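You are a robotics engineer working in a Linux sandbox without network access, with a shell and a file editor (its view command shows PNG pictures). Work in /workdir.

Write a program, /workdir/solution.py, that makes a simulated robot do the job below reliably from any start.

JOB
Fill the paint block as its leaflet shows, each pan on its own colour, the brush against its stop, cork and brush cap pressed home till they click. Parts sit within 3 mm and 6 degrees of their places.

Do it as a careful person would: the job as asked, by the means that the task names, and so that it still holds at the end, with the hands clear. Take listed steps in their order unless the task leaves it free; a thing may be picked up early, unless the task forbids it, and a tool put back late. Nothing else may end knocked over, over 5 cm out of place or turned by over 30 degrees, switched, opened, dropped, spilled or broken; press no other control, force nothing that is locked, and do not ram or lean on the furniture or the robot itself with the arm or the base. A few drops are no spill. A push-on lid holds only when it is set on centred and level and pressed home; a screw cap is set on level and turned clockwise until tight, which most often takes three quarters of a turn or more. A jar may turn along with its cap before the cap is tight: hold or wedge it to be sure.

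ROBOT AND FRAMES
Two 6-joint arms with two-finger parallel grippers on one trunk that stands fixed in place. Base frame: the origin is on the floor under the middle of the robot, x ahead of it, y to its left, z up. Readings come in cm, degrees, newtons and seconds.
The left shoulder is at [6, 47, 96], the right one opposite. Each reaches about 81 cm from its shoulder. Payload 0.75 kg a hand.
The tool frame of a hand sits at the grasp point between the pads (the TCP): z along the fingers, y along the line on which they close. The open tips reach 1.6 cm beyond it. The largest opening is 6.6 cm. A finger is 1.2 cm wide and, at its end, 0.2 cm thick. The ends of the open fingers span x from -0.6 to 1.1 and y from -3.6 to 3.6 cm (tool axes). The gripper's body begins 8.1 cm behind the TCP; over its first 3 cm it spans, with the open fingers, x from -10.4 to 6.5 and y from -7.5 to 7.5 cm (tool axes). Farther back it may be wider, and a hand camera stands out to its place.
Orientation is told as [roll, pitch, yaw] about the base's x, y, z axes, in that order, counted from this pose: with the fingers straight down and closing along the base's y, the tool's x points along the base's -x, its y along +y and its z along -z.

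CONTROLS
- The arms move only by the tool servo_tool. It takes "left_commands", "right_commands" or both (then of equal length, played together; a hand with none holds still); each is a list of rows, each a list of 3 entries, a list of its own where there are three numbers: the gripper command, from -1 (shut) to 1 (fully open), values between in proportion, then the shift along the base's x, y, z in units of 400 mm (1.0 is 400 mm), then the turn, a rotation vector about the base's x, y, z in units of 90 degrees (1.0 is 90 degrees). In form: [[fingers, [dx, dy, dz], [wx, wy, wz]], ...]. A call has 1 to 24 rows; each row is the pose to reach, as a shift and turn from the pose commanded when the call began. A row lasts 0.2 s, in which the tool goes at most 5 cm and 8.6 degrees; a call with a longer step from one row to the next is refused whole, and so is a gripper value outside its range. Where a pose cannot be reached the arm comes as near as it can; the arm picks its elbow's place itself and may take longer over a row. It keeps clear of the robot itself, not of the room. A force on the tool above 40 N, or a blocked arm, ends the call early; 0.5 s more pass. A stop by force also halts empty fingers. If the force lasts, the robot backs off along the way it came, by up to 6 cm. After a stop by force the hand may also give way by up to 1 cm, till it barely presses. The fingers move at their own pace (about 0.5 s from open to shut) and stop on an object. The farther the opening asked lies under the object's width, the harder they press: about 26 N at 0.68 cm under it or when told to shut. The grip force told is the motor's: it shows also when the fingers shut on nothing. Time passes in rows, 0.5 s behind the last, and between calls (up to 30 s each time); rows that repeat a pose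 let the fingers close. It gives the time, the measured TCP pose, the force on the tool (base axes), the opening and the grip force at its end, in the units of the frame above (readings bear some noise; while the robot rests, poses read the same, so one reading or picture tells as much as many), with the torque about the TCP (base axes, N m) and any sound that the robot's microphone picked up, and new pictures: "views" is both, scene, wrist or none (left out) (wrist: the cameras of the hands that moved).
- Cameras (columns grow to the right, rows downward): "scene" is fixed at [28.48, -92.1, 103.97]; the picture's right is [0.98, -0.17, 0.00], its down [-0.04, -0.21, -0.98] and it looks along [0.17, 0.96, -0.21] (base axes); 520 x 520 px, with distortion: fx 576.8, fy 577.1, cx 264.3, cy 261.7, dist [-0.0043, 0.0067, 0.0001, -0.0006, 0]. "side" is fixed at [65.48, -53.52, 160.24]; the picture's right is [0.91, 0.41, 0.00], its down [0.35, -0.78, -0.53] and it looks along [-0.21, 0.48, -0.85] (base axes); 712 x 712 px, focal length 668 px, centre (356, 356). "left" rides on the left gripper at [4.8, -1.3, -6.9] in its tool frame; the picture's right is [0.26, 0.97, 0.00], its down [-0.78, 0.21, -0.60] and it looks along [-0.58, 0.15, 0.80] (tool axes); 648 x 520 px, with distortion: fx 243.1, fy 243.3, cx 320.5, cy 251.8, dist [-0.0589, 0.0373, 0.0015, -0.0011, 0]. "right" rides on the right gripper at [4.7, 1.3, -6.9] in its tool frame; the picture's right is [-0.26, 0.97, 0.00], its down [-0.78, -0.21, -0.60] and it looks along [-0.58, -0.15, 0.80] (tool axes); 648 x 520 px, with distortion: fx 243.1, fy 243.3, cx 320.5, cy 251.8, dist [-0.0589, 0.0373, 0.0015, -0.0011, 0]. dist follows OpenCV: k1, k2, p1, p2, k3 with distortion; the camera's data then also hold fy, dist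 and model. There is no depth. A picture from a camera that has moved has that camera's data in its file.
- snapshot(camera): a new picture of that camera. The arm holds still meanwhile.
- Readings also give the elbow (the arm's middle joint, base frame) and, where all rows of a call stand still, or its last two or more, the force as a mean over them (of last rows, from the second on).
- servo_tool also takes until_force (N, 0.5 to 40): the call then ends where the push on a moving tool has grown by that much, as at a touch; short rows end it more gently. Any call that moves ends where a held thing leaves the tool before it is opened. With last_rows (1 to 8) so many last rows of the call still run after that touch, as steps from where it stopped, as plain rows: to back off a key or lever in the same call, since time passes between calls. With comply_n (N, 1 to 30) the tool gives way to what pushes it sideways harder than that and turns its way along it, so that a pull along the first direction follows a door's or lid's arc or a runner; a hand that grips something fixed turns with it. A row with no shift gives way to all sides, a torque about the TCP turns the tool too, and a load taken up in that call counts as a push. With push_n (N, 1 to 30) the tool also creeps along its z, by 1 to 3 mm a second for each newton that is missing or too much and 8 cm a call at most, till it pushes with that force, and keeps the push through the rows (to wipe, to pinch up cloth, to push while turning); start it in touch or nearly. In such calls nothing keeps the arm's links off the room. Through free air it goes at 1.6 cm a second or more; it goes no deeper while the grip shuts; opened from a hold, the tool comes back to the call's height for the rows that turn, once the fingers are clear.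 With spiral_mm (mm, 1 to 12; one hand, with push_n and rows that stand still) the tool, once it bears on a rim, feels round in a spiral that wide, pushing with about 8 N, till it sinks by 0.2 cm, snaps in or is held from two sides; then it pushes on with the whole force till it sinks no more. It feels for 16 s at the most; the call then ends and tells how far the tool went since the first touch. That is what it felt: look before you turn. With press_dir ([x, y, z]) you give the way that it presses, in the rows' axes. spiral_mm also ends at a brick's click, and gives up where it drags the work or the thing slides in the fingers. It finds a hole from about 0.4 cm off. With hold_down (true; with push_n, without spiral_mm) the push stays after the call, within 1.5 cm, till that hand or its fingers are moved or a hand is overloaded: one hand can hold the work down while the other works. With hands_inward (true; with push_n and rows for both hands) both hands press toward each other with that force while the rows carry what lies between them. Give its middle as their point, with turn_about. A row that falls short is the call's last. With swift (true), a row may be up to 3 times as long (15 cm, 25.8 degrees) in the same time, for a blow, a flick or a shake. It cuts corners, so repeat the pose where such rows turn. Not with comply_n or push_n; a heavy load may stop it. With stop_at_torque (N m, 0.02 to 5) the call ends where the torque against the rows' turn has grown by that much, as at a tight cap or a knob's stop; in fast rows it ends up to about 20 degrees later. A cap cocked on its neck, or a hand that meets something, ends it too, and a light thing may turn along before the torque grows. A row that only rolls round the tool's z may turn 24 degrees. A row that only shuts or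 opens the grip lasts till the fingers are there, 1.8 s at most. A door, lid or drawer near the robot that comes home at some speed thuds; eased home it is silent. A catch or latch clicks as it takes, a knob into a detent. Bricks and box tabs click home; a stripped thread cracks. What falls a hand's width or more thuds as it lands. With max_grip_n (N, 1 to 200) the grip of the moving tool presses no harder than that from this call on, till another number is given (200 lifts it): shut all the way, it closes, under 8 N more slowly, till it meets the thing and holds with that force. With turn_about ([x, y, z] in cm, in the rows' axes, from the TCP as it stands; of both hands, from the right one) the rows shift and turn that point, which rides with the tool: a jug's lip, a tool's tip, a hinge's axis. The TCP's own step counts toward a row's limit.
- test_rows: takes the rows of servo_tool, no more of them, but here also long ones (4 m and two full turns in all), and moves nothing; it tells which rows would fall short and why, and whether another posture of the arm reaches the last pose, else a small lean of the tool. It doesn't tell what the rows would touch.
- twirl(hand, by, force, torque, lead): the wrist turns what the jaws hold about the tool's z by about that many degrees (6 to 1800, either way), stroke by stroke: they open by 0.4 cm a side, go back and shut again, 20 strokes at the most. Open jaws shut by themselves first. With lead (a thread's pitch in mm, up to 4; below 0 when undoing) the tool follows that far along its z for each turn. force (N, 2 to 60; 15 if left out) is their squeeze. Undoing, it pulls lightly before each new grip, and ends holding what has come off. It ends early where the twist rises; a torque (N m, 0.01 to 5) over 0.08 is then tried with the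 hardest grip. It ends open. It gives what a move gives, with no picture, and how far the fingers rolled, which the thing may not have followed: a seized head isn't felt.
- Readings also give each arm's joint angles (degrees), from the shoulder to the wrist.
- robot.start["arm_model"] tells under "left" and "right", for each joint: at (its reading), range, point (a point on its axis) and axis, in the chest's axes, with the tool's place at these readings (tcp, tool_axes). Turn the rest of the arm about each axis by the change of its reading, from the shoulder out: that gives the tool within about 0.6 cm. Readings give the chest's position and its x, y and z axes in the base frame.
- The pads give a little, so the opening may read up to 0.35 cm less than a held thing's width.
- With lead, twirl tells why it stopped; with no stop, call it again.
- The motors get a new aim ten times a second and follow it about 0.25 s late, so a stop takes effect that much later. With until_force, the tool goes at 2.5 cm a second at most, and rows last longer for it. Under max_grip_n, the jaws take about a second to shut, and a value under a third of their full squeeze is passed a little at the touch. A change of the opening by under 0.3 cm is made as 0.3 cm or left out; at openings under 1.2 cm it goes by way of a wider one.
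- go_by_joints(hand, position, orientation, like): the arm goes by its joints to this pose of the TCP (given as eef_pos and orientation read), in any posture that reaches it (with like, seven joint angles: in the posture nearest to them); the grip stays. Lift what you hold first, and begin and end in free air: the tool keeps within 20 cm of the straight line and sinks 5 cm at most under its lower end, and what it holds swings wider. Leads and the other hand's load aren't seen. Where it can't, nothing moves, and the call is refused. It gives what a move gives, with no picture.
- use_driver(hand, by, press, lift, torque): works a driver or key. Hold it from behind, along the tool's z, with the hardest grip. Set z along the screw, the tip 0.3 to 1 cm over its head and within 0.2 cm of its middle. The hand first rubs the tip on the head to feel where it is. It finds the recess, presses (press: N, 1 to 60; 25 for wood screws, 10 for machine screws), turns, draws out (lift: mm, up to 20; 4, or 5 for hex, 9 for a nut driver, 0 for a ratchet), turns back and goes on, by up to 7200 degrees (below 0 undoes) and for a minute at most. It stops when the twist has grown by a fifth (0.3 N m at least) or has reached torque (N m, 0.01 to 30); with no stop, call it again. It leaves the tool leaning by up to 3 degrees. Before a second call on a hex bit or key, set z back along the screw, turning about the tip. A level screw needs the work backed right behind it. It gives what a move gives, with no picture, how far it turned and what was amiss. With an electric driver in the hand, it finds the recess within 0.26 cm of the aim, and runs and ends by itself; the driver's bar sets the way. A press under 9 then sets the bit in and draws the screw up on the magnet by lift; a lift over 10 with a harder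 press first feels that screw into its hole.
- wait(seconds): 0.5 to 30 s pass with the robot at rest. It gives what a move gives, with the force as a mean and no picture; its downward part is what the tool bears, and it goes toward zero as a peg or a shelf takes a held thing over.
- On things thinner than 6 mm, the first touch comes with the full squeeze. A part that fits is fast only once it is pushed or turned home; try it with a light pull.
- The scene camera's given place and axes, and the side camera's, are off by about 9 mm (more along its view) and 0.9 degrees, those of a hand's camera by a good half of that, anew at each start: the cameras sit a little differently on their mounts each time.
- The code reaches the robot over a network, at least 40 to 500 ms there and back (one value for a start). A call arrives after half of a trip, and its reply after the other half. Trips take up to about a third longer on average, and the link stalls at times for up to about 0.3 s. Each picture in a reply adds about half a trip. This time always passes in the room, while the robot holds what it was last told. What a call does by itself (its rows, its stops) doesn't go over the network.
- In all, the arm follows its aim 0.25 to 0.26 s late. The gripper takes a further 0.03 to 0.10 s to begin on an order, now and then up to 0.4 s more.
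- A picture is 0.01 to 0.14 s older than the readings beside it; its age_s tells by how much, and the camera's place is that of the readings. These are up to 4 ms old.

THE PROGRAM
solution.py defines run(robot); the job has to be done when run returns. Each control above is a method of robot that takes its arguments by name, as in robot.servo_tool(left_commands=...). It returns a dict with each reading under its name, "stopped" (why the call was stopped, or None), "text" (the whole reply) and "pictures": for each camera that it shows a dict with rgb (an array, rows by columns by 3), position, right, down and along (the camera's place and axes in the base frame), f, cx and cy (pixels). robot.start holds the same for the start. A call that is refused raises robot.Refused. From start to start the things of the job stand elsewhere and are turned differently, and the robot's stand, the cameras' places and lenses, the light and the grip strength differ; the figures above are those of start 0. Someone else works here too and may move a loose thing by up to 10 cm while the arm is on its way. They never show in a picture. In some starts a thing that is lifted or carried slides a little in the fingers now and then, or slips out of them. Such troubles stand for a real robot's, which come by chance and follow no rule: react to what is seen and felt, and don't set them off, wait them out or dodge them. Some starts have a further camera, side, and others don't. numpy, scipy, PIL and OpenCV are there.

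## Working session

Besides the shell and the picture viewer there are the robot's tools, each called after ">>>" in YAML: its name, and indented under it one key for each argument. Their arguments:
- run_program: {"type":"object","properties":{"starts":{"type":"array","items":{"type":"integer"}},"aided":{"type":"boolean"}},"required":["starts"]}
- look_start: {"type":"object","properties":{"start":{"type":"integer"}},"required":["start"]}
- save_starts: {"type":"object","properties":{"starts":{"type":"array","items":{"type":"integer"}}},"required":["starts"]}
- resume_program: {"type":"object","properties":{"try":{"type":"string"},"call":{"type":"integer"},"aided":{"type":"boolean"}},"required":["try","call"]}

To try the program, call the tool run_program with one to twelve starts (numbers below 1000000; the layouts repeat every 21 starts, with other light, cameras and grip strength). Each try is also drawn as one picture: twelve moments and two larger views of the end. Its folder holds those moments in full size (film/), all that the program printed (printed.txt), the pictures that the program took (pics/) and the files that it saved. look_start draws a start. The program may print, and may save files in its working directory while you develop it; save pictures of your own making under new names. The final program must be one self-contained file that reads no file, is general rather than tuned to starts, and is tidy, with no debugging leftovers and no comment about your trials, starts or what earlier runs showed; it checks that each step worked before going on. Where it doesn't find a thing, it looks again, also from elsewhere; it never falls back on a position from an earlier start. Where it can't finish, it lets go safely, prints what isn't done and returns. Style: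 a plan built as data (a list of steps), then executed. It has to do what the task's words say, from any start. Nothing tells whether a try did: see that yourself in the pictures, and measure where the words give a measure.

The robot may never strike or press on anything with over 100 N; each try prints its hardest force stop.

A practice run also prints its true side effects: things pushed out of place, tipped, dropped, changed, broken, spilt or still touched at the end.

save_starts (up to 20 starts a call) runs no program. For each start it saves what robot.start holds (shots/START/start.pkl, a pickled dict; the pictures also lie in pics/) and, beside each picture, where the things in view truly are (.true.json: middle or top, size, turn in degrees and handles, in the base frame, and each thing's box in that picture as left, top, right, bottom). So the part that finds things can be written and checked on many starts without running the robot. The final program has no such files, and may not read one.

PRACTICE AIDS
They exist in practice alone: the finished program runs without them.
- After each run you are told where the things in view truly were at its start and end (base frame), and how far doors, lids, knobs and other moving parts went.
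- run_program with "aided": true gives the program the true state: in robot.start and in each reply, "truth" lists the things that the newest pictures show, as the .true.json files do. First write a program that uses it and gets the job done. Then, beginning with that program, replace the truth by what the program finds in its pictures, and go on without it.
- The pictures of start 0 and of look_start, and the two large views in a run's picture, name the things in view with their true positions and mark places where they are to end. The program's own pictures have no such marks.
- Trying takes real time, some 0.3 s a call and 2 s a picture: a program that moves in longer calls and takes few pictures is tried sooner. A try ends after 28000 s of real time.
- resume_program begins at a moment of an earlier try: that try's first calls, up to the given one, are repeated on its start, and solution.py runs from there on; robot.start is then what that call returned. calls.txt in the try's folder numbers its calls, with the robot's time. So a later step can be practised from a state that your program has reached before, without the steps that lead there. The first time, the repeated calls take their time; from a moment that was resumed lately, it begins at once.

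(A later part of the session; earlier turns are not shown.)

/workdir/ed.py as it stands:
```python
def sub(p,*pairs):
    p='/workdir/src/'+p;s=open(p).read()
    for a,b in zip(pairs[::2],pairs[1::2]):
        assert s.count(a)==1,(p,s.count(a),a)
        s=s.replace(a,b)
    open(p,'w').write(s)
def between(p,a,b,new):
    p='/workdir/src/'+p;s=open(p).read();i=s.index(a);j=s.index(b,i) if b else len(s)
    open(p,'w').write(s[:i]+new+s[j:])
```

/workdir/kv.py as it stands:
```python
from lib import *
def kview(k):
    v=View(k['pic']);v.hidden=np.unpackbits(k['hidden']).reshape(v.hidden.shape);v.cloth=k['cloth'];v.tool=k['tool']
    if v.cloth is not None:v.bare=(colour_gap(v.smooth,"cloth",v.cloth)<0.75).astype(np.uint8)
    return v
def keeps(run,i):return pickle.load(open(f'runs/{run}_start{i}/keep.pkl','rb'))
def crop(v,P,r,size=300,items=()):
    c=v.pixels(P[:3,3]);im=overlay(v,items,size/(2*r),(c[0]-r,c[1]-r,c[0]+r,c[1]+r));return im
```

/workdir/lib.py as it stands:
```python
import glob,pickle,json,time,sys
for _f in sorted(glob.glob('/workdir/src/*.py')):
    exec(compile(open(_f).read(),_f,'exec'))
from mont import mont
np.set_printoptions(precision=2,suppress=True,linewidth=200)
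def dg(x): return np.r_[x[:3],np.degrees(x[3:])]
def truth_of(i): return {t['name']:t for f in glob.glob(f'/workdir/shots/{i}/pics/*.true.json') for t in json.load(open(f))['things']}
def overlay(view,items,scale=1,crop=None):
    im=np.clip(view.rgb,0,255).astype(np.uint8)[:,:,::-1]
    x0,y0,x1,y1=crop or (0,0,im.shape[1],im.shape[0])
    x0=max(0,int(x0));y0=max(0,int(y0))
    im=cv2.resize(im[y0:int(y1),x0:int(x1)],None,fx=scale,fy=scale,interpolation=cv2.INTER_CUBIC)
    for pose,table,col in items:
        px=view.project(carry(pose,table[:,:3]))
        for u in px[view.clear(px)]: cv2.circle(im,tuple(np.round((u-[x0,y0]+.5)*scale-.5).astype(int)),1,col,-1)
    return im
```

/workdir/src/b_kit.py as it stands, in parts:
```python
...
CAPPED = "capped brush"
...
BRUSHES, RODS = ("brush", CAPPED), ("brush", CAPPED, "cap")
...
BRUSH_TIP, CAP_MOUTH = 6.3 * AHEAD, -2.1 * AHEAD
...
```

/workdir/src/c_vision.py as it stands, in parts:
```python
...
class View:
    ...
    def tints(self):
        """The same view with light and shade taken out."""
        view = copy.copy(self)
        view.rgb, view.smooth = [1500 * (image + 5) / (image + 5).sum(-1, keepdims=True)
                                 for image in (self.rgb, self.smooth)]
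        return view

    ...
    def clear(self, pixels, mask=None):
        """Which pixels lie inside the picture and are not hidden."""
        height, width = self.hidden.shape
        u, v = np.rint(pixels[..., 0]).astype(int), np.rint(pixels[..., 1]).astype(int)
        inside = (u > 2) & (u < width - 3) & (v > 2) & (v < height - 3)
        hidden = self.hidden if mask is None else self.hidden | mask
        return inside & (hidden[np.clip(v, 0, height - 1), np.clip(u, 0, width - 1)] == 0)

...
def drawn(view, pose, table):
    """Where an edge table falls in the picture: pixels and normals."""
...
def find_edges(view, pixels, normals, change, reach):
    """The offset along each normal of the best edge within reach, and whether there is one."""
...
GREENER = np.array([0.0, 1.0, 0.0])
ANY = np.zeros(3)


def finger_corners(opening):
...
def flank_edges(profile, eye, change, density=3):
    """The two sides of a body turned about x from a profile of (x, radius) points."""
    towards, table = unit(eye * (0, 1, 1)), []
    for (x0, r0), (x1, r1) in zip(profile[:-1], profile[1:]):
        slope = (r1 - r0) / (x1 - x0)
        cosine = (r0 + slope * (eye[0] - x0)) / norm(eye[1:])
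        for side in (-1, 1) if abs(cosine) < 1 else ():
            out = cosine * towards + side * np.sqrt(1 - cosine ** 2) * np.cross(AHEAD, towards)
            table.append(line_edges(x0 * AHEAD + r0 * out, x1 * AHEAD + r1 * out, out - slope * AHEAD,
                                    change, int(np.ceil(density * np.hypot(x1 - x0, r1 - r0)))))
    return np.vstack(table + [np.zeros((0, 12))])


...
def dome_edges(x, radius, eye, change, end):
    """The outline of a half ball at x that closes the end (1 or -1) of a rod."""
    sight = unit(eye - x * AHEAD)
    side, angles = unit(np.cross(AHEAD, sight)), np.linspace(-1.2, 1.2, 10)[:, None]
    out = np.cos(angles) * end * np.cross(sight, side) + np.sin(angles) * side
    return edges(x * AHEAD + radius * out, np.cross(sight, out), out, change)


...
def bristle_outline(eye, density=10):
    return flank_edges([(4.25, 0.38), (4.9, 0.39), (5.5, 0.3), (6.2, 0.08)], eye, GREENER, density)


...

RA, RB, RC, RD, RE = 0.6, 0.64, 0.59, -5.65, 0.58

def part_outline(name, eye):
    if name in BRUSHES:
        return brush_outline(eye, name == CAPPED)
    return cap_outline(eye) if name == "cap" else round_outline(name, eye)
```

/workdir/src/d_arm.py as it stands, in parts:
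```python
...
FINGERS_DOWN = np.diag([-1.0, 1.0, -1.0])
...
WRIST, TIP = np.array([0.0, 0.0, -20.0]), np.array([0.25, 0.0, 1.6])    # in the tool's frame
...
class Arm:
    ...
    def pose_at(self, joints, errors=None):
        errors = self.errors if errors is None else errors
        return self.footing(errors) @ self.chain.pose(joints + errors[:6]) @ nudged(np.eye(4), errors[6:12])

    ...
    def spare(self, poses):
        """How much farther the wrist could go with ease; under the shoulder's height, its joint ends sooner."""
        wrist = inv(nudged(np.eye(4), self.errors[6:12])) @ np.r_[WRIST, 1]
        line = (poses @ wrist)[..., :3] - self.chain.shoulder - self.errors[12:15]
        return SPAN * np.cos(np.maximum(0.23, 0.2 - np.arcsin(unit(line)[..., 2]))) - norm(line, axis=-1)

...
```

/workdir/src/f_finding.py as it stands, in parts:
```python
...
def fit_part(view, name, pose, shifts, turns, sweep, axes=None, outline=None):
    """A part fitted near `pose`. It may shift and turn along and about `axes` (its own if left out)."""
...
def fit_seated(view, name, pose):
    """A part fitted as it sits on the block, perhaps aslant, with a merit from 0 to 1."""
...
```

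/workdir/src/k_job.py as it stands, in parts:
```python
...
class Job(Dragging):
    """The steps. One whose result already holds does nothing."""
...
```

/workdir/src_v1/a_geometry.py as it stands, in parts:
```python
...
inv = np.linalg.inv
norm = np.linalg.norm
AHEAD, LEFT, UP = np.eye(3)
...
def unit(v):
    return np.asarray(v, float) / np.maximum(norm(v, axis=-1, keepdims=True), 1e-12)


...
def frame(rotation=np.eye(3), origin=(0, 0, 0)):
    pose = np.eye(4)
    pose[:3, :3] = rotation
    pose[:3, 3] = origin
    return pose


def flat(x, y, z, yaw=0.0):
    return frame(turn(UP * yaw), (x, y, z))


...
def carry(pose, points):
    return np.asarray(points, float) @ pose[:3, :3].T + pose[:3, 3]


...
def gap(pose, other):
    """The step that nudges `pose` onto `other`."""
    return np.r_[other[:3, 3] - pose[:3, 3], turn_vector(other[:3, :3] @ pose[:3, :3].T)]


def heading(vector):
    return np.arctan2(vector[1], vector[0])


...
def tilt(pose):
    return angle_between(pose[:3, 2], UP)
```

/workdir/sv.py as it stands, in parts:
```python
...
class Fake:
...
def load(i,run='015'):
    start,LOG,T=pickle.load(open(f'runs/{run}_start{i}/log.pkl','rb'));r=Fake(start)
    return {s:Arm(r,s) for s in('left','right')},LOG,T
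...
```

```bash
cd /workdir && python - <<'E'
from ed import *
sub('c_vision.py',
'''    towards, table = unit(eye * (0, 1, 1)), []
    for (x0, r0), (x1, r1) in zip(profile[:-1], profile[1:]):''',
'''    towards, table = unit(eye * (0, 1, 1)), []
    profile = [(x, radius - BLEED * norm(eye - x * AHEAD)) for x, radius in profile]
    for (x0, r0), (x1, r1) in zip(profile[:-1], profile[1:]):''',
'''    sight = unit(eye - x * AHEAD)
''','''    sight, radius = unit(eye - x * AHEAD), radius - BLEED * norm(eye - x * AHEAD)
''',
'RA, RB, RC, RD, RE = 0.6, 0.64, 0.59, -5.65, 0.58','RA, RB, RC, RD, RE = 0.65, 0.65, 0.65, -5.65, 0.65',
'ANY = np.zeros(3)\n','ANY = np.zeros(3)\nBLEED = 0.004                                           # the angle by which a bright ground eats into a dark rod\'s tint\n')
E
cat > q9.py <<'E'
from kv import *
import lib
K=[]
for run in('018','019'):
  for i in (1,2,3,4,5,6,24,26):
    txt=open(f'runs/{run}_start{i}/dev.txt').read();last=None
    for k in keeps(run,i):
        n=k['n'];k['id']=(run,i,n)
        if k['tag']=='seated' and k['name'] in RODS and f'[{n}]    inspect' in txt:
            if K and K[-1][1]['id']==k['id']:continue
            K.append((k['name'],k))
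        if k['tag']=='feel' and f'[{n}]    threaded' in txt:K.append(('thread',k));last=None
        elif k['tag']=='feel':
            h=inv(k['tool'])@k['pose']
            if last is not None and last[0]==k['name'] and np.abs(last[1]-h).max()<1e-3:h=last[2]
            last=(k['name'],inv(k['tool'])@k['fit'],h);k['pose']=k['tool']@h
            K.append(('feel '+k['name'],k))
        if k['tag']=='mouth':K.append(('mouth',k))
def run(kind,show=False,tight=False):
    out=[]
    for kd,k in K:
        if kd!=kind:continue
        v=kview(k);P=k['pose']
        if kind in BRUSHES:f=fit_seated(v,kind,P)
        elif kind=='mouth':f=fit_part(v,'cap',flat(*P[:2,3],74.65,heading(P[:3,0])),[1,1,.3],[.01,5,6],[.5,.5,0]);P=flat(*P[:2,3],74.65,heading(P[:3,0]))
        else:f=fit_part(v,k['name'],P,[.4,.06,.15 if tight else .2],[.01,2 if tight else 8,1.5],[.4,0,.4])
        M=inv(P)@f.world
        out.append(np.r_[dg(gap(np.eye(4),M))[[0,1,2,4,5]],(carry(M,CAP_MOUTH)-CAP_MOUTH)[1:],f.share,f.loose_share])
        if show:print(k['id'],out[-1])
    out=np.array(out);print(f'{kind:18s}',len(out),'med',np.median(out,0),'sd',out.std(0),'min',out[:,-2:].min(0))
ALL=('brush',CAPPED,'thread','mouth','feel brush','feel cap','feel capped brush')
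if __name__=='__main__':
  for b in(.003,.004,.005):
    lib.BLEED=b;print(b)
    for kind in ALL:run(kind)
E
python q9.py
```

```text
0.003
brush              44 med [-0.08  0.03  0.21  0.19 -0.05  0.03  0.22  0.74  0.85] sd [0.09 0.09 0.05 0.58 0.54 0.09 0.05 0.07 0.06] min [0.52 0.73]
capped brush       11 med [-0.01  0.02 -0.03  2.34 -0.01  0.02  0.06  0.69  0.87] sd [0.29 0.04 0.16 0.94 0.48 0.04 0.13 0.04 0.06] min [0.66 0.79]
thread             10 med [-0.05 -0.01 -0.13 -1.52 -0.13 -0.   -0.21  0.81  0.96] sd [0.09 0.03 0.08 2.66 0.54 0.04 0.12 0.08 0.05] min [0.7  0.83]
mouth              42 med [ 0.16  0.01 -0.19 -0.46  0.08 -0.01 -0.21  0.82  0.97] sd [0.28 0.07 0.21 2.07 0.92 0.08 0.28 0.13 0.1 ] min [0.49 0.57]
feel brush         43 med [ 0.05 -0.02  0.09  0.32  0.07 -0.02  0.1   0.67  0.8 ] sd [0.06 0.03 0.07 0.87 0.37 0.03 0.09 0.06 0.07] min [0.51 0.65]
feel cap           134 med [ 0.02 -0.   -0.12 -0.53  0.05  0.   -0.13  0.8   0.93] sd [0.07 0.02 0.07 2.38 0.76 0.04 0.13 0.13 0.12] min [0.5  0.57]
feel capped brush  7 med [ 0.29  0.04  0.04 -0.86 -0.13  0.03  0.05  0.57  0.66] sd [0.3  0.02 0.08 1.6  0.32 0.02 0.11 0.06 0.07] min [0.42 0.52]
0.004
brush              44 med [-0.08  0.02  0.21  0.28  0.08  0.01  0.22  0.71  0.85] sd [0.09 0.09 0.06 0.59 0.57 0.09 0.06 0.07 0.06] min [0.57 0.74]
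capped brush       11 med [ 0.01  0.02  0.05  2.05 -0.06  0.01  0.12  0.69  0.91] sd [0.29 0.04 0.14 0.87 0.43 0.03 0.12 0.06 0.07] min [0.6  0.75]
thread             10 med [-0.06 -0.01 -0.1  -1.09 -0.52  0.01 -0.15  0.81  0.94] sd [0.09 0.02 0.08 2.43 0.56 0.04 0.12 0.11 0.06] min [0.64 0.81]
mouth              42 med [ 0.    0.01 -0.07  0.51 -0.25  0.01 -0.05  0.85  0.97] sd [0.28 0.05 0.21 2.08 0.88 0.06 0.28 0.12 0.09] min [0.46 0.6 ]
feel brush         43 med [ 0.05 -0.02  0.1   0.42  0.12 -0.03  0.11  0.67  0.78] sd [0.06 0.02 0.07 0.9  0.33 0.03 0.09 0.05 0.06] min [0.55 0.64]
feel cap           134 med [ 0.02  0.   -0.08  1.08 -0.13  0.01 -0.04  0.81  0.93] sd [0.07 0.02 0.08 2.7  0.81 0.04 0.15 0.12 0.11] min [0.46 0.56]
feel capped brush  7 med [ 0.23  0.03  0.1  -0.34 -0.23  0.02  0.09  0.49  0.61] sd [0.29 0.01 0.09 2.08 0.39 0.02 0.11 0.06 0.07] min [0.42 0.58]
0.005
brush              44 med [-0.07  0.01  0.25  0.16  0.29 -0.01  0.26  0.69  0.88] sd [0.1  0.09 0.08 0.7  0.66 0.09 0.08 0.09 0.09] min [0.57 0.68]
capped brush       11 med [ 0.09  0.    0.21  1.26 -0.15 -0.01  0.25  0.69  0.89] sd [0.28 0.03 0.13 0.77 0.44 0.03 0.11 0.06 0.08] min [0.61 0.71]
thread             10 med [-0.07  0.   -0.06 -0.18 -0.61  0.03 -0.04  0.83  0.92] sd [0.1  0.03 0.07 2.85 0.6  0.04 0.13 0.11 0.05] min [0.66 0.84]
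mouth              42 med [-0.16  0.03  0.06  1.74 -0.47  0.04  0.12  0.86  0.97] sd [0.25 0.04 0.18 1.93 0.89 0.05 0.25 0.12 0.09] min [0.46 0.57]
feel brush         43 med [ 0.05 -0.03  0.12  0.44  0.17 -0.04  0.13  0.67  0.8 ] sd [0.06 0.02 0.06 0.86 0.29 0.02 0.08 0.06 0.07] min [0.54 0.63]
feel cap           134 med [ 0.02  0.01 -0.03  3.15 -0.41  0.03  0.08  0.82  0.93] sd [0.07 0.02 0.08 2.58 0.8  0.04 0.15 0.12 0.1 ] min [0.48 0.6 ]
feel capped brush  7 med [ 0.24  0.02  0.18 -1.38 -0.28  0.01  0.1   0.49  0.57] sd [0.28 0.02 0.12 2.05 0.41 0.03 0.14 0.09 0.08] min [0.39 0.53]
```

```bash
cd /workdir && cat > q10.py <<'E'
from q9 import *
lib.BLEED=float(sys.argv[1])
for kind in BRUSHES:
  R=[]
  for kd,k in K:
    if kd!=kind:continue
    v=kview(k);P=k['pose']
    f=fit_part(v,kind,P,[.6,.4,.001],[.01,.01,4],[.5,.5,0])
    tb=part_outline(kind,inv(f.pose)[:3,3]);px,nm=drawn(v,f.pose,tb);off,found=find_edges(v.tints(),px,nm,tb[:,9:],4)
    ok=found&v.clear(px);d=norm(carry(f.pose,tb[:,:3]),axis=1)
    for t,o,dd in zip(tb[ok],off[ok],d[ok]):R.append([t[0],t[1],abs(t[3]),o,dd])
  R=np.array(R);print(kind)
  for x in np.arange(-6.5,7,.5):
    s=''
    for m in ((R[:,2]>.7)&(R[:,1]>0),(R[:,2]>.7)&(R[:,1]<0),R[:,2]<=.7):
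        m=m&(abs(R[:,0]-x)<.25)
        s+=f' | {m.sum():4d} {np.median(R[m,3]):5.2f}px {np.median(R[m,3]*R[m,4]/243):5.2f}cm' if m.sum()>5 else ' |'+' '*21
    print(f'{x:5.1f}',s)
E
python q10.py 0.004
```

```text
brush
 -6.5  |                      |                      |                     
 -6.0  |                      |                      |  390  2.26px  0.14cm
 -5.5  |   37 -0.85px -0.05cm |   32 -0.40px -0.03cm |                     
 -5.0  |   72 -0.86px -0.06cm |   64 -0.18px -0.01cm |                     
 -4.5  |   43  0.05px  0.00cm |   32  0.41px  0.02cm |                     
 -4.0  |   86  2.07px  0.12cm |   64  0.96px  0.06cm |                     
 -3.5  |   43  2.24px  0.13cm |   32 -0.14px -0.01cm |                     
 -3.0  |   64 -0.46px -0.03cm |   67 -0.13px -0.01cm |                     
 -2.5  |   30 -0.72px -0.04cm |   37 -0.06px -0.00cm |                     
 -2.0  |   57 -0.39px -0.02cm |   82  0.01px  0.00cm |                     
 -1.5  |   61 -0.41px -0.02cm |   88 -0.00px -0.00cm |                     
 -1.0  |   35  0.02px  0.00cm |   44 -0.02px -0.00cm |                     
 -0.5  |   78  0.19px  0.01cm |   88  0.08px  0.00cm |                     
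  0.0  |   44  0.36px  0.02cm |   44  0.11px  0.01cm |                     
  0.5  |   88  0.45px  0.02cm |   88  0.15px  0.01cm |                     
  1.0  |   44  0.39px  0.02cm |   44  0.19px  0.01cm |                     
  1.5  |   88  0.54px  0.03cm |   88  0.16px  0.01cm |                     
  2.0  |   44  0.45px  0.02cm |   44  0.26px  0.01cm |                     
  2.5  |   88  0.70px  0.03cm |   88  0.15px  0.01cm |                     
  3.0  |                      |                      |  352 -0.55px -0.02cm
  3.5  |                      |                      |                     
  4.0  |                      |                      |  322  0.29px  0.01cm
  4.5  |   75  1.70px  0.07cm |   71  0.99px  0.04cm |                     
  5.0  |   32  2.34px  0.10cm |   32  0.62px  0.03cm |                     
  5.5  |   40  1.56px  0.06cm |   27  0.80px  0.03cm |                     
  6.0  |   12  2.74px  0.12cm |   11  0.19px  0.01cm |                     
  6.5  |                      |                      |                     
capped brush
 -6.5  |                      |                      |                     
 -6.0  |                      |                      |  105  2.47px  0.16cm
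 -5.5  |    8 -0.44px -0.03cm |   11 -0.22px -0.02cm |                     
 -5.0  |   16 -0.83px -0.05cm |   22 -0.07px -0.00cm |                     
 -4.5  |   11  2.32px  0.15cm |   11  1.38px  0.09cm |                     
 -4.0  |   22  2.29px  0.15cm |   22  1.95px  0.12cm |                     
 -3.5  |   10 -0.13px -0.01cm |   11 -0.42px -0.03cm |                     
 -3.0  |   15 -0.64px -0.04cm |   22 -0.23px -0.01cm |                     
 -2.5  |    7  0.37px  0.02cm |   11 -0.30px -0.02cm |                     
 -2.0  |   16 -0.45px -0.03cm |   22 -0.05px -0.00cm |                     
 -1.5  |   16 -0.28px -0.02cm |   22 -0.02px -0.00cm |                     
 -1.0  |    9  0.14px  0.01cm |   11 -0.04px -0.00cm |                     
 -0.5  |   19  0.33px  0.02cm |   22  0.07px  0.00cm |                     
  0.0  |   10 -0.12px -0.01cm |   11  0.16px  0.01cm |                     
  0.5  |   22  0.72px  0.04cm |   22  0.00px  0.00cm |                     
  1.0  |   11  0.65px  0.04cm |   11  0.28px  0.01cm |                     
  1.5  |   22  0.82px  0.04cm |   22  0.17px  0.01cm |                     
  2.0  |   11  0.79px  0.04cm |   11  0.34px  0.02cm |                     
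  2.5  |   22  0.69px  0.03cm |   22  0.31px  0.02cm |   91  0.02px  0.00cm
  3.0  |    9 -0.33px -0.02cm |   10 -0.29px -0.01cm |                     
  3.5  |   21 -0.49px -0.02cm |   21 -0.52px -0.02cm |                     
  4.0  |   11 -0.73px -0.04cm |   11 -0.02px -0.00cm |                     
  4.5  |   21 -0.18px -0.01cm |   22 -0.25px -0.01cm |                     
  5.0  |   21  0.85px  0.04cm |   16 -0.17px -0.01cm |                     
  5.5  |    6 -0.54px -0.03cm |                      |                     
  6.0  |    7 -0.44px -0.02cm |                      |                     
  6.5  |                      |                      |                     
```

```bash
cd /workdir && python - <<'E'
from ed import *
sub('c_vision.py',
'[(4.25, 0.38), (4.9, 0.39), (5.5, 0.3), (6.2, 0.08)]','[(4.25, 0.42), (4.9, 0.43), (5.5, 0.34), (6.2, 0.12)]',
'RA, RB, RC, RD, RE = 0.65, 0.65, 0.65, -5.65, 0.65','RA, RB, RC, RD, RE = 0.62, 0.67, 0.65, -5.8, 0.635')
E
python - <<'E'
import os;os.chdir('/workdir')
from q9 import *
for kind in ALL:run(kind,tight=True)
run(CAPPED,True);run('feel capped brush',True,True);run('thread',True,True)
E
```

```text
brush              44 med [-0.09  0.02  0.14  0.03  0.37  0.    0.14  0.76  0.94] sd [0.09 0.09 0.06 0.94 0.53 0.09 0.08 0.09 0.09] min [0.59 0.72]
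capped brush       11 med [ 0.03  0.01  0.08  1.31 -0.11  0.01  0.14  0.72  0.94] sd [0.29 0.04 0.1  0.76 0.29 0.03 0.08 0.07 0.09] min [0.67 0.76]
thread             10 med [-0.07  0.   -0.08 -0.65 -0.35  0.01 -0.1   0.81  0.94] sd [0.09 0.02 0.09 1.05 0.71 0.04 0.08 0.07 0.03] min [0.66 0.89]
mouth              42 med [ 0.    0.01 -0.07  0.51 -0.25  0.01 -0.05  0.85  0.97] sd [0.28 0.05 0.21 2.08 0.88 0.06 0.28 0.12 0.09] min [0.46 0.6 ]
feel brush         43 med [ 0.01 -0.01  0.04  0.56  0.14 -0.02  0.06  0.65  0.79] sd [0.05 0.02 0.07 0.52 0.35 0.02 0.07 0.08 0.08] min [0.4  0.61]
feel cap           134 med [ 0.02  0.   -0.08  0.54 -0.1   0.01 -0.06  0.83  0.93] sd [0.07 0.02 0.06 1.19 0.72 0.04 0.08 0.12 0.11] min [0.44 0.58]
feel capped brush  7 med [ 0.37  0.04  0.05 -1.41 -0.16  0.04  0.05  0.51  0.62] sd [0.28 0.02 0.09 1.92 0.35 0.02 0.11 0.06 0.06] min [0.39 0.55]
('019', 1, 91) [ 0.13 -0.01 -0.12  3.17 -0.   -0.01 -0.    0.76  0.92]
('019', 2, 102) [ 0.03 -0.05  0.19  0.34 -0.42 -0.03  0.2   0.7   0.78]
('019', 2, 114) [-0.02  0.05  0.13  0.77 -0.12  0.05  0.15  0.67  0.76]
('019', 3, 99) [0.03 0.05 0.04 1.31 0.28 0.04 0.09 0.81 0.94]
('019', 4, 100) [ 0.01  0.01 -0.    1.49 -0.19  0.02  0.05  0.72  0.95]
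('019', 4, 125) [-0.02  0.04  0.08  0.86  0.18  0.03  0.11  0.79  0.98]
('019', 4, 138) [0.85 0.01 0.06 2.11 0.13 0.01 0.14 0.67 0.96]
('019', 4, 153) [0.65 0.03 0.23 1.48 0.35 0.01 0.28 0.71 0.96]
('019', 6, 108) [ 0.01  0.05  0.14  1.11 -0.11  0.05  0.18  0.71  0.76]
('019', 24, 121) [ 0.08 -0.03  0.21  0.48 -0.68 -0.    0.22  0.73  0.79]
('019', 26, 111) [-0.04 -0.04  0.03  1.39 -0.22 -0.03  0.08  0.9   0.98]
capped brush       11 med [ 0.03  0.01  0.08  1.31 -0.11  0.01  0.14  0.72  0.94] sd [0.29 0.04 0.1  0.76 0.29 0.03 0.08 0.07 0.09] min [0.67 0.76]
('019', 2, 107) [-0.1   0.02 -0.01  2.25 -0.35  0.04  0.07  0.61  0.65]
('019', 4, 106) [ 0.37  0.04  0.05 -1.93 -0.16  0.05 -0.02  0.51  0.62]
('019', 4, 106) [ 0.37  0.04  0.05 -1.93 -0.16  0.05 -0.02  0.51  0.62]
('019', 4, 108) [ 0.23  0.04  0.16 -2.99 -0.59  0.06  0.05  0.49  0.58]
('019', 4, 117) [-0.08 -0.    0.06  0.85  0.32 -0.02  0.09  0.56  0.74]
('019', 4, 131) [ 0.76  0.01  0.19  1.81 -0.05  0.01  0.26  0.54  0.72]
('019', 4, 144) [ 0.38  0.04 -0.08 -1.41  0.51  0.02 -0.13  0.39  0.55]
feel capped brush  7 med [ 0.37  0.04  0.05 -1.41 -0.16  0.04  0.05  0.51  0.62] sd [0.28 0.02 0.09 1.92 0.35 0.02 0.11 0.06 0.06] min [0.39 0.55]
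('019', 1, 75) [-0.08 -0.05 -0.23 -0.95 -0.52 -0.03 -0.27  0.7   0.89]
('019', 2, 86) [ 0.04 -0.03 -0.04 -0.04  0.11 -0.03 -0.04  0.66  0.92]
('019', 3, 83) [-0.09 -0.01 -0.1  -1.22 -0.18 -0.   -0.14  0.92  0.96]
('019', 4, 84) [ 0.01  0.03 -0.29  0.66 -0.6   0.05 -0.26  0.73  0.96]
('019', 5, 99) [-0.07 -0.01 -0.06 -1.2  -1.17  0.04 -0.1   0.81  0.92]
('019', 5, 147) [-0.07  0.01 -0.07 -1.78 -0.75  0.04 -0.14  0.81  0.94]
('019', 5, 202) [-0.07 -0.01  0.02 -1.97  0.1  -0.01 -0.06  0.8   0.94]
('019', 6, 92) [ 0.2   0.02 -0.11  1.22 -0.1   0.02 -0.06  0.82  1.  ]
('019', 24, 105) [-0.02  0.01 -0.04  0.68  0.12  0.01 -0.01  0.74  0.98]
('019', 26, 95) [-0.13  0.03 -0.09 -0.34 -2.29  0.12 -0.1   0.84  0.89]
thread             10 med [-0.07  0.   -0.08 -0.65 -0.35  0.01 -0.1   0.81  0.94] sd [0.09 0.02 0.09 1.05 0.71 0.04 0.08 0.07 0.03] min [0.66 0.89]
```

```bash
cd /workdir && python - <<'E'
import os;os.chdir('/workdir')
from q9 import *
run('brush',True)
E
grep -E "inspect|TROUBLE|guide" runs/019_start5/dev.txt | cut -c1-220
```

```text
('018', 1, 60) [0.12 0.03 0.1  0.39 0.67 0.01 0.12 0.64 0.88]
('018', 1, 89) [-0.08 -0.01  0.16 -0.15  0.29 -0.03  0.15  0.59  0.9 ]
('018', 1, 116) [-0.03 -0.13  0.15 -0.06  0.36 -0.14  0.15  0.67  0.94]
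('018', 1, 145) [-0.08  0.03  0.15 -0.3  -0.03  0.03  0.14  0.7   0.93]
('018', 2, 64) [-0.08  0.04  0.23 -0.6  -0.    0.04  0.21  0.74  0.82]
('018', 2, 93) [-0.09  0.02  0.21 -0.41 -0.02  0.02  0.19  0.74  0.83]
('018', 2, 124) [-0.06 -0.05  0.22 -0.79  0.04 -0.05  0.19  0.76  0.84]
('018', 2, 156) [-0.09  0.05  0.23 -0.78 -0.35  0.07  0.2   0.73  0.81]
('018', 3, 76) [-0.09  0.02  0.16 -0.04  0.46  0.    0.16  0.84  0.99]
('018', 3, 103) [-0.08  0.02  0.12  0.08  0.54  0.    0.12  0.79  0.97]
('018', 3, 130) [-0.09  0.02  0.13 -0.17  0.36  0.01  0.12  0.72  0.96]
('018', 3, 158) [-0.11 -0.01  0.09  0.21  1.3  -0.06  0.09  0.79  0.99]
('018', 4, 60) [0.09 0.12 0.13 0.38 0.89 0.09 0.14 0.78 0.95]
('018', 4, 87) [-0.    0.02  0.19 -0.42  0.99 -0.02  0.18  0.77  0.96]
('018', 4, 114) [-0.01 -0.05  0.14 -0.03  0.73 -0.08  0.14  0.76  0.96]
('018', 4, 143) [-0.07 -0.05  0.12 -0.03  0.47 -0.07  0.12  0.8   0.97]
('018', 5, 79) [-0.12  0.05  0.09  0.13  0.19  0.05  0.1   0.84  0.96]
('018', 5, 107) [-0.13  0.05  0.09  0.14  0.09  0.05  0.1   0.85  0.99]
('018', 5, 140) [-0.1  -0.08  0.11  0.13  0.34 -0.09  0.11  0.97  1.  ]
('018', 5, 170) [-0.25  0.23  0.31  4.27  0.82  0.2   0.47  0.85  0.89]
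('018', 5, 185) [-0.14  0.05  0.07 -0.07  0.44  0.04  0.07  0.91  1.  ]
('018', 6, 95) [-0.1   0.1   0.19 -0.4   0.56  0.08  0.17  0.75  0.79]
('018', 6, 125) [-0.02  0.07  0.2  -0.27  0.47  0.05  0.19  0.73  0.79]
('018', 6, 153) [-0.08 -0.03  0.2  -0.33 -0.54 -0.01  0.19  0.72  0.75]
('018', 6, 180) [-0.11  0.05  0.17 -0.14  0.14  0.05  0.16  0.72  0.82]
('018', 24, 68) [-0.12  0.03  0.08  0.3  -0.26  0.04  0.1   0.74  0.78]
('018', 24, 96) [-0.1   0.1   0.12  0.11  0.39  0.09  0.12  0.73  0.81]
('018', 24, 124) [-0.1   0.08  0.12  0.14  0.14  0.08  0.13  0.75  0.81]
('018', 24, 152) [-0.09 -0.03  0.12  0.12 -0.34 -0.02  0.12  0.72  0.79]
('018', 26, 80) [-0.07 -0.06  0.16  0.06  0.58 -0.08  0.17  0.8   0.98]
('018', 26, 121) [0.05 0.07 0.15 0.28 1.79 0.   0.16 0.87 0.97]
('018', 26, 153) [-0.11 -0.08  0.09  0.39  0.78 -0.1   0.1   0.88  0.99]
('019', 1, 59) [-0.11  0.01  0.14  0.03  0.67 -0.02  0.14  0.76  0.99]
('019', 2, 69) [-0.05  0.08  0.28 -0.93  0.28  0.07  0.24  0.65  0.78]
('019', 3, 67) [-0.11 -0.03  0.12 -0.04 -0.03 -0.03  0.11  0.89  1.  ]
('019', 4, 68) [-0.07  0.07  0.17 -0.04  0.79  0.04  0.17  0.77  0.95]
('019', 5, 82) [-0.13 -0.12  0.08  0.14 -0.15 -0.11  0.09  0.98  0.98]
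('019', 5, 129) [-0.11  0.16  0.14  0.03  0.93  0.13  0.14  0.66  0.9 ]
('019', 5, 162) [ 0.33 -0.03  0.14  1.24  0.05 -0.03  0.19  0.9   1.  ]
('019', 5, 174) [-0.16 -0.03  0.02  0.6   0.92 -0.07  0.04  0.93  0.98]
('019', 6, 76) [-0.08 -0.12  0.21 -0.31 -0.62 -0.09  0.2   0.71  0.76]
('019', 24, 66) [-0.2   0.35  0.28  4.01 -1.1   0.39  0.43  0.7   0.72]
('019', 24, 81) [-0.11  0.15  0.11  0.07  1.02  0.11  0.11  0.75  0.77]
('019', 26, 79) [-0.12 -0.06  0.09  0.21  0.65 -0.09  0.1   0.92  0.99]
brush              44 med [-0.09  0.02  0.14  0.03  0.37  0.    0.14  0.76  0.94] sd [0.09 0.09 0.06 0.94 0.53 0.09 0.08 0.09 0.09] min [0.59 0.72]
[65]    guide swerve 0 [-0.26  0.11  1.06] F[0 0 1]
[67]    guide swerve 0 [0.04 0.02 0.3 ] F[-5 -4  1] | [-0.05 -0.07  0.03] F[ 5  6 -2]
[69]    inspect dish [ 0.06  0.03 -0.    0.16 -0.32 -0.  ]
[79]    guide swerve -140 [0.63 0.14 0.25] F[-2 -2  3] | [-0.22  0.1   0.19] F[-4 -5  2] | [-0.23  0.12  0.16] F[-5 -7  4]
[82]    inspect brush [-0.16 -0.07 -0.05 -0.    1.48 -0.4 ]
[95]    guide swerve -137 [ 3.32  0.16 -0.03] F[-4 -5  3] | [ 3.1  -0.15  0.35] F[ 1  0 -3] | [1.68 0.08 0.63] F[-4 -4  1]
[96]    guide swerve -137 [1.72 0.04 0.07] F[1 0 2]
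[104]    guide swerve -137 [ 1.84 -0.04  0.08] F[ 4  3 -2] | [ 1.93 -0.11  0.63] F[ 4  3 -3] | [ 4.34 -0.15  0.58] F[ 4  3 -2]
[104] TROUBLE the left arm can't reach there ['act', 'cap_brush', 'g', 'push_on', 'touch', 'descend', 'reach', 'move', 'line', 'through']
[114] TROUBLE the brush is not in its place ['act', 'lay', 'g', 'inspect']
[126]    guide swerve -140 [ 0.6  -0.02  0.07] F[ 0 -1  1] | [-0.09  0.09  0.17] F[-4 -6  2] | [-0.34  0.26  0.16] F[-2 -3  1]
[129]    inspect brush [-0.18  0.2  -0.09 -0.    1.98  1.81]
[143]    guide swerve -138 [3.04 0.33 0.04] F[-3 -3  2] | [2.97 0.26 0.64] F[ 0  0 -2] | [ 2.04 -0.04  0.68] F[-3 -4  2]
[144]    guide swerve -138 [ 1.67 -0.05  0.08] F[-1 -2  1]
[152]    guide swerve -138 [ 1.91 -0.07  0.1 ] F[ 3  2 -2] | [ 1.94 -0.12  0.62] F[ 0  1 -3] | [ 4.44 -0.07  0.69] F[ 4  3 -2]
[152] TROUBLE the left arm can't reach there ['act', 'cap_brush', 'g', 'push_on', 'touch', 'descend', 'reach', 'move', 'line', 'through']
[162]    inspect brush [ 0.34  0.    0.08 -0.    0.97 -0.03]
[171]    guide swerve -141 [ 0.55 -0.04  0.24] F[-2 -1  1] | [-0.08  0.11  0.14] F[-4 -6  2] | [-0.21  0.24  0.08] F[-2 -5  2]
[174]    inspect brush [-0.16 -0.   -0.03 -0.    1.5   0.72]
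[182] TROUBLE the right arm stopped: stopped in row 6 (right hand): the held thing left the tool; the commanded pose is now the measured one ['act', 'cap_brush', 'bring', 'travel', '_follow', 'follow']
[198]    guide swerve -138 [ 3.63  0.38 -0.08] F[-4 -7  3] | [3.09 0.08 0.54] F[ 4  3 -2] | [1.97 0.07 0.63] F[-3 -3  1]
[199]    guide swerve -138 [ 1.97 -0.06 -0.11] F[-1 -2  2]
[207]    guide swerve -138 [ 2.04 -0.05  0.03] F[ 4  3 -2] | [ 2.13 -0.13  0.42] F[ 2  2 -2] | [ 4.31 -0.1   0.64] F[ 4  4 -2]
[207] TROUBLE the left arm can't reach there ['act', 'cap_brush', 'g', 'push_on', 'touch', 'descend', 'reach', 'move', 'line', 'through']
```

```bash
cd /workdir && grep -E "block \[|end block|route" runs/019_start5/dev.txt | cut -c1-200 | tail -5; python - <<'E'
import os;os.chdir('/workdir')
from sv import *
place,loose,bench,errors,start=pickle.load(open('runs/019_start5/state.pkl','rb'))
j=Job(Fake(start))
for a,e in zip(j.arms,errors):a.errors=e
M=pickle.load(open('runs/019_start5/moves.pkl','rb'))
for m in M:
    if m['side']=='left' and 95<m['n']<106:
        P=j.left.pose_at(m['q']);print(m['n'],m['by'],np.degrees(m['q']),carry(P,TIP),np.degrees(tilt(P@frame(FINGERS_DOWN))),j.left.spare(P))
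print(np.degrees(j.left.chain.range).T)
E
```

```text
[113] block [ 46.12  -1.34 -86.48] front 35.75 {'orange': [72.3, 27.1], 'yellow': [59.0, 21.9], 'blue': [52.9, 19.4], 'purple': [40.2, 22.9], 'pink': [60.7, 13.1], 'black': [48.8, 28.8], 'green': [53.
[115] block [ 46.12  -1.28 -86.51] front 35.75 {'orange': [72.3, 27.1], 'yellow': [59.0, 21.9], 'blue': [52.9, 19.4], 'purple': [40.2, 22.9], 'pink': [60.7, 13.1], 'black': [48.8, 28.8], 'green': [53.
[161] block [ 46.14  -1.12 -87.19] front 35.75 {'orange': [72.3, 27.1], 'yellow': [59.0, 21.9], 'blue': [52.9, 19.4], 'purple': [40.2, 22.9], 'pink': [60.7, 13.1], 'black': [48.8, 28.8], 'green': [53.
[183] block [ 46.21  -0.95 -87.77] front 35.75 {'orange': [72.3, 27.1], 'yellow': [59.0, 21.9], 'blue': [52.9, 19.4], 'purple': [40.2, 22.9], 'pink': [60.7, 13.1], 'black': [48.8, 28.8], 'green': [53.
[217] end block [ 46.19  -1.03 -87.63]
99 ['travel', 'touch', 'push_on'] [ 52.89  32.6  104.84  -8.43  11.83   6.06] [38.7   6.75 77.21] 29.64946981737609 17.653496018066875
100 ['move', 'reach', 'descend'] [ 52.62  33.92 104.74  -5.95  10.46   3.43] [38.76  6.7  76.31] 29.78030753264536 17.614735745456173
104 ['lift', 'recover', 'act'] [ 52.63  30.67 104.53  -4.53  13.8    1.99] [38.72  6.57 78.76] 29.89665683152204 17.53464532591699
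[[-175. -104.    2. -175. -105. -175.]
 [ 175.   70.  178.  175.  126.  175.]]
```

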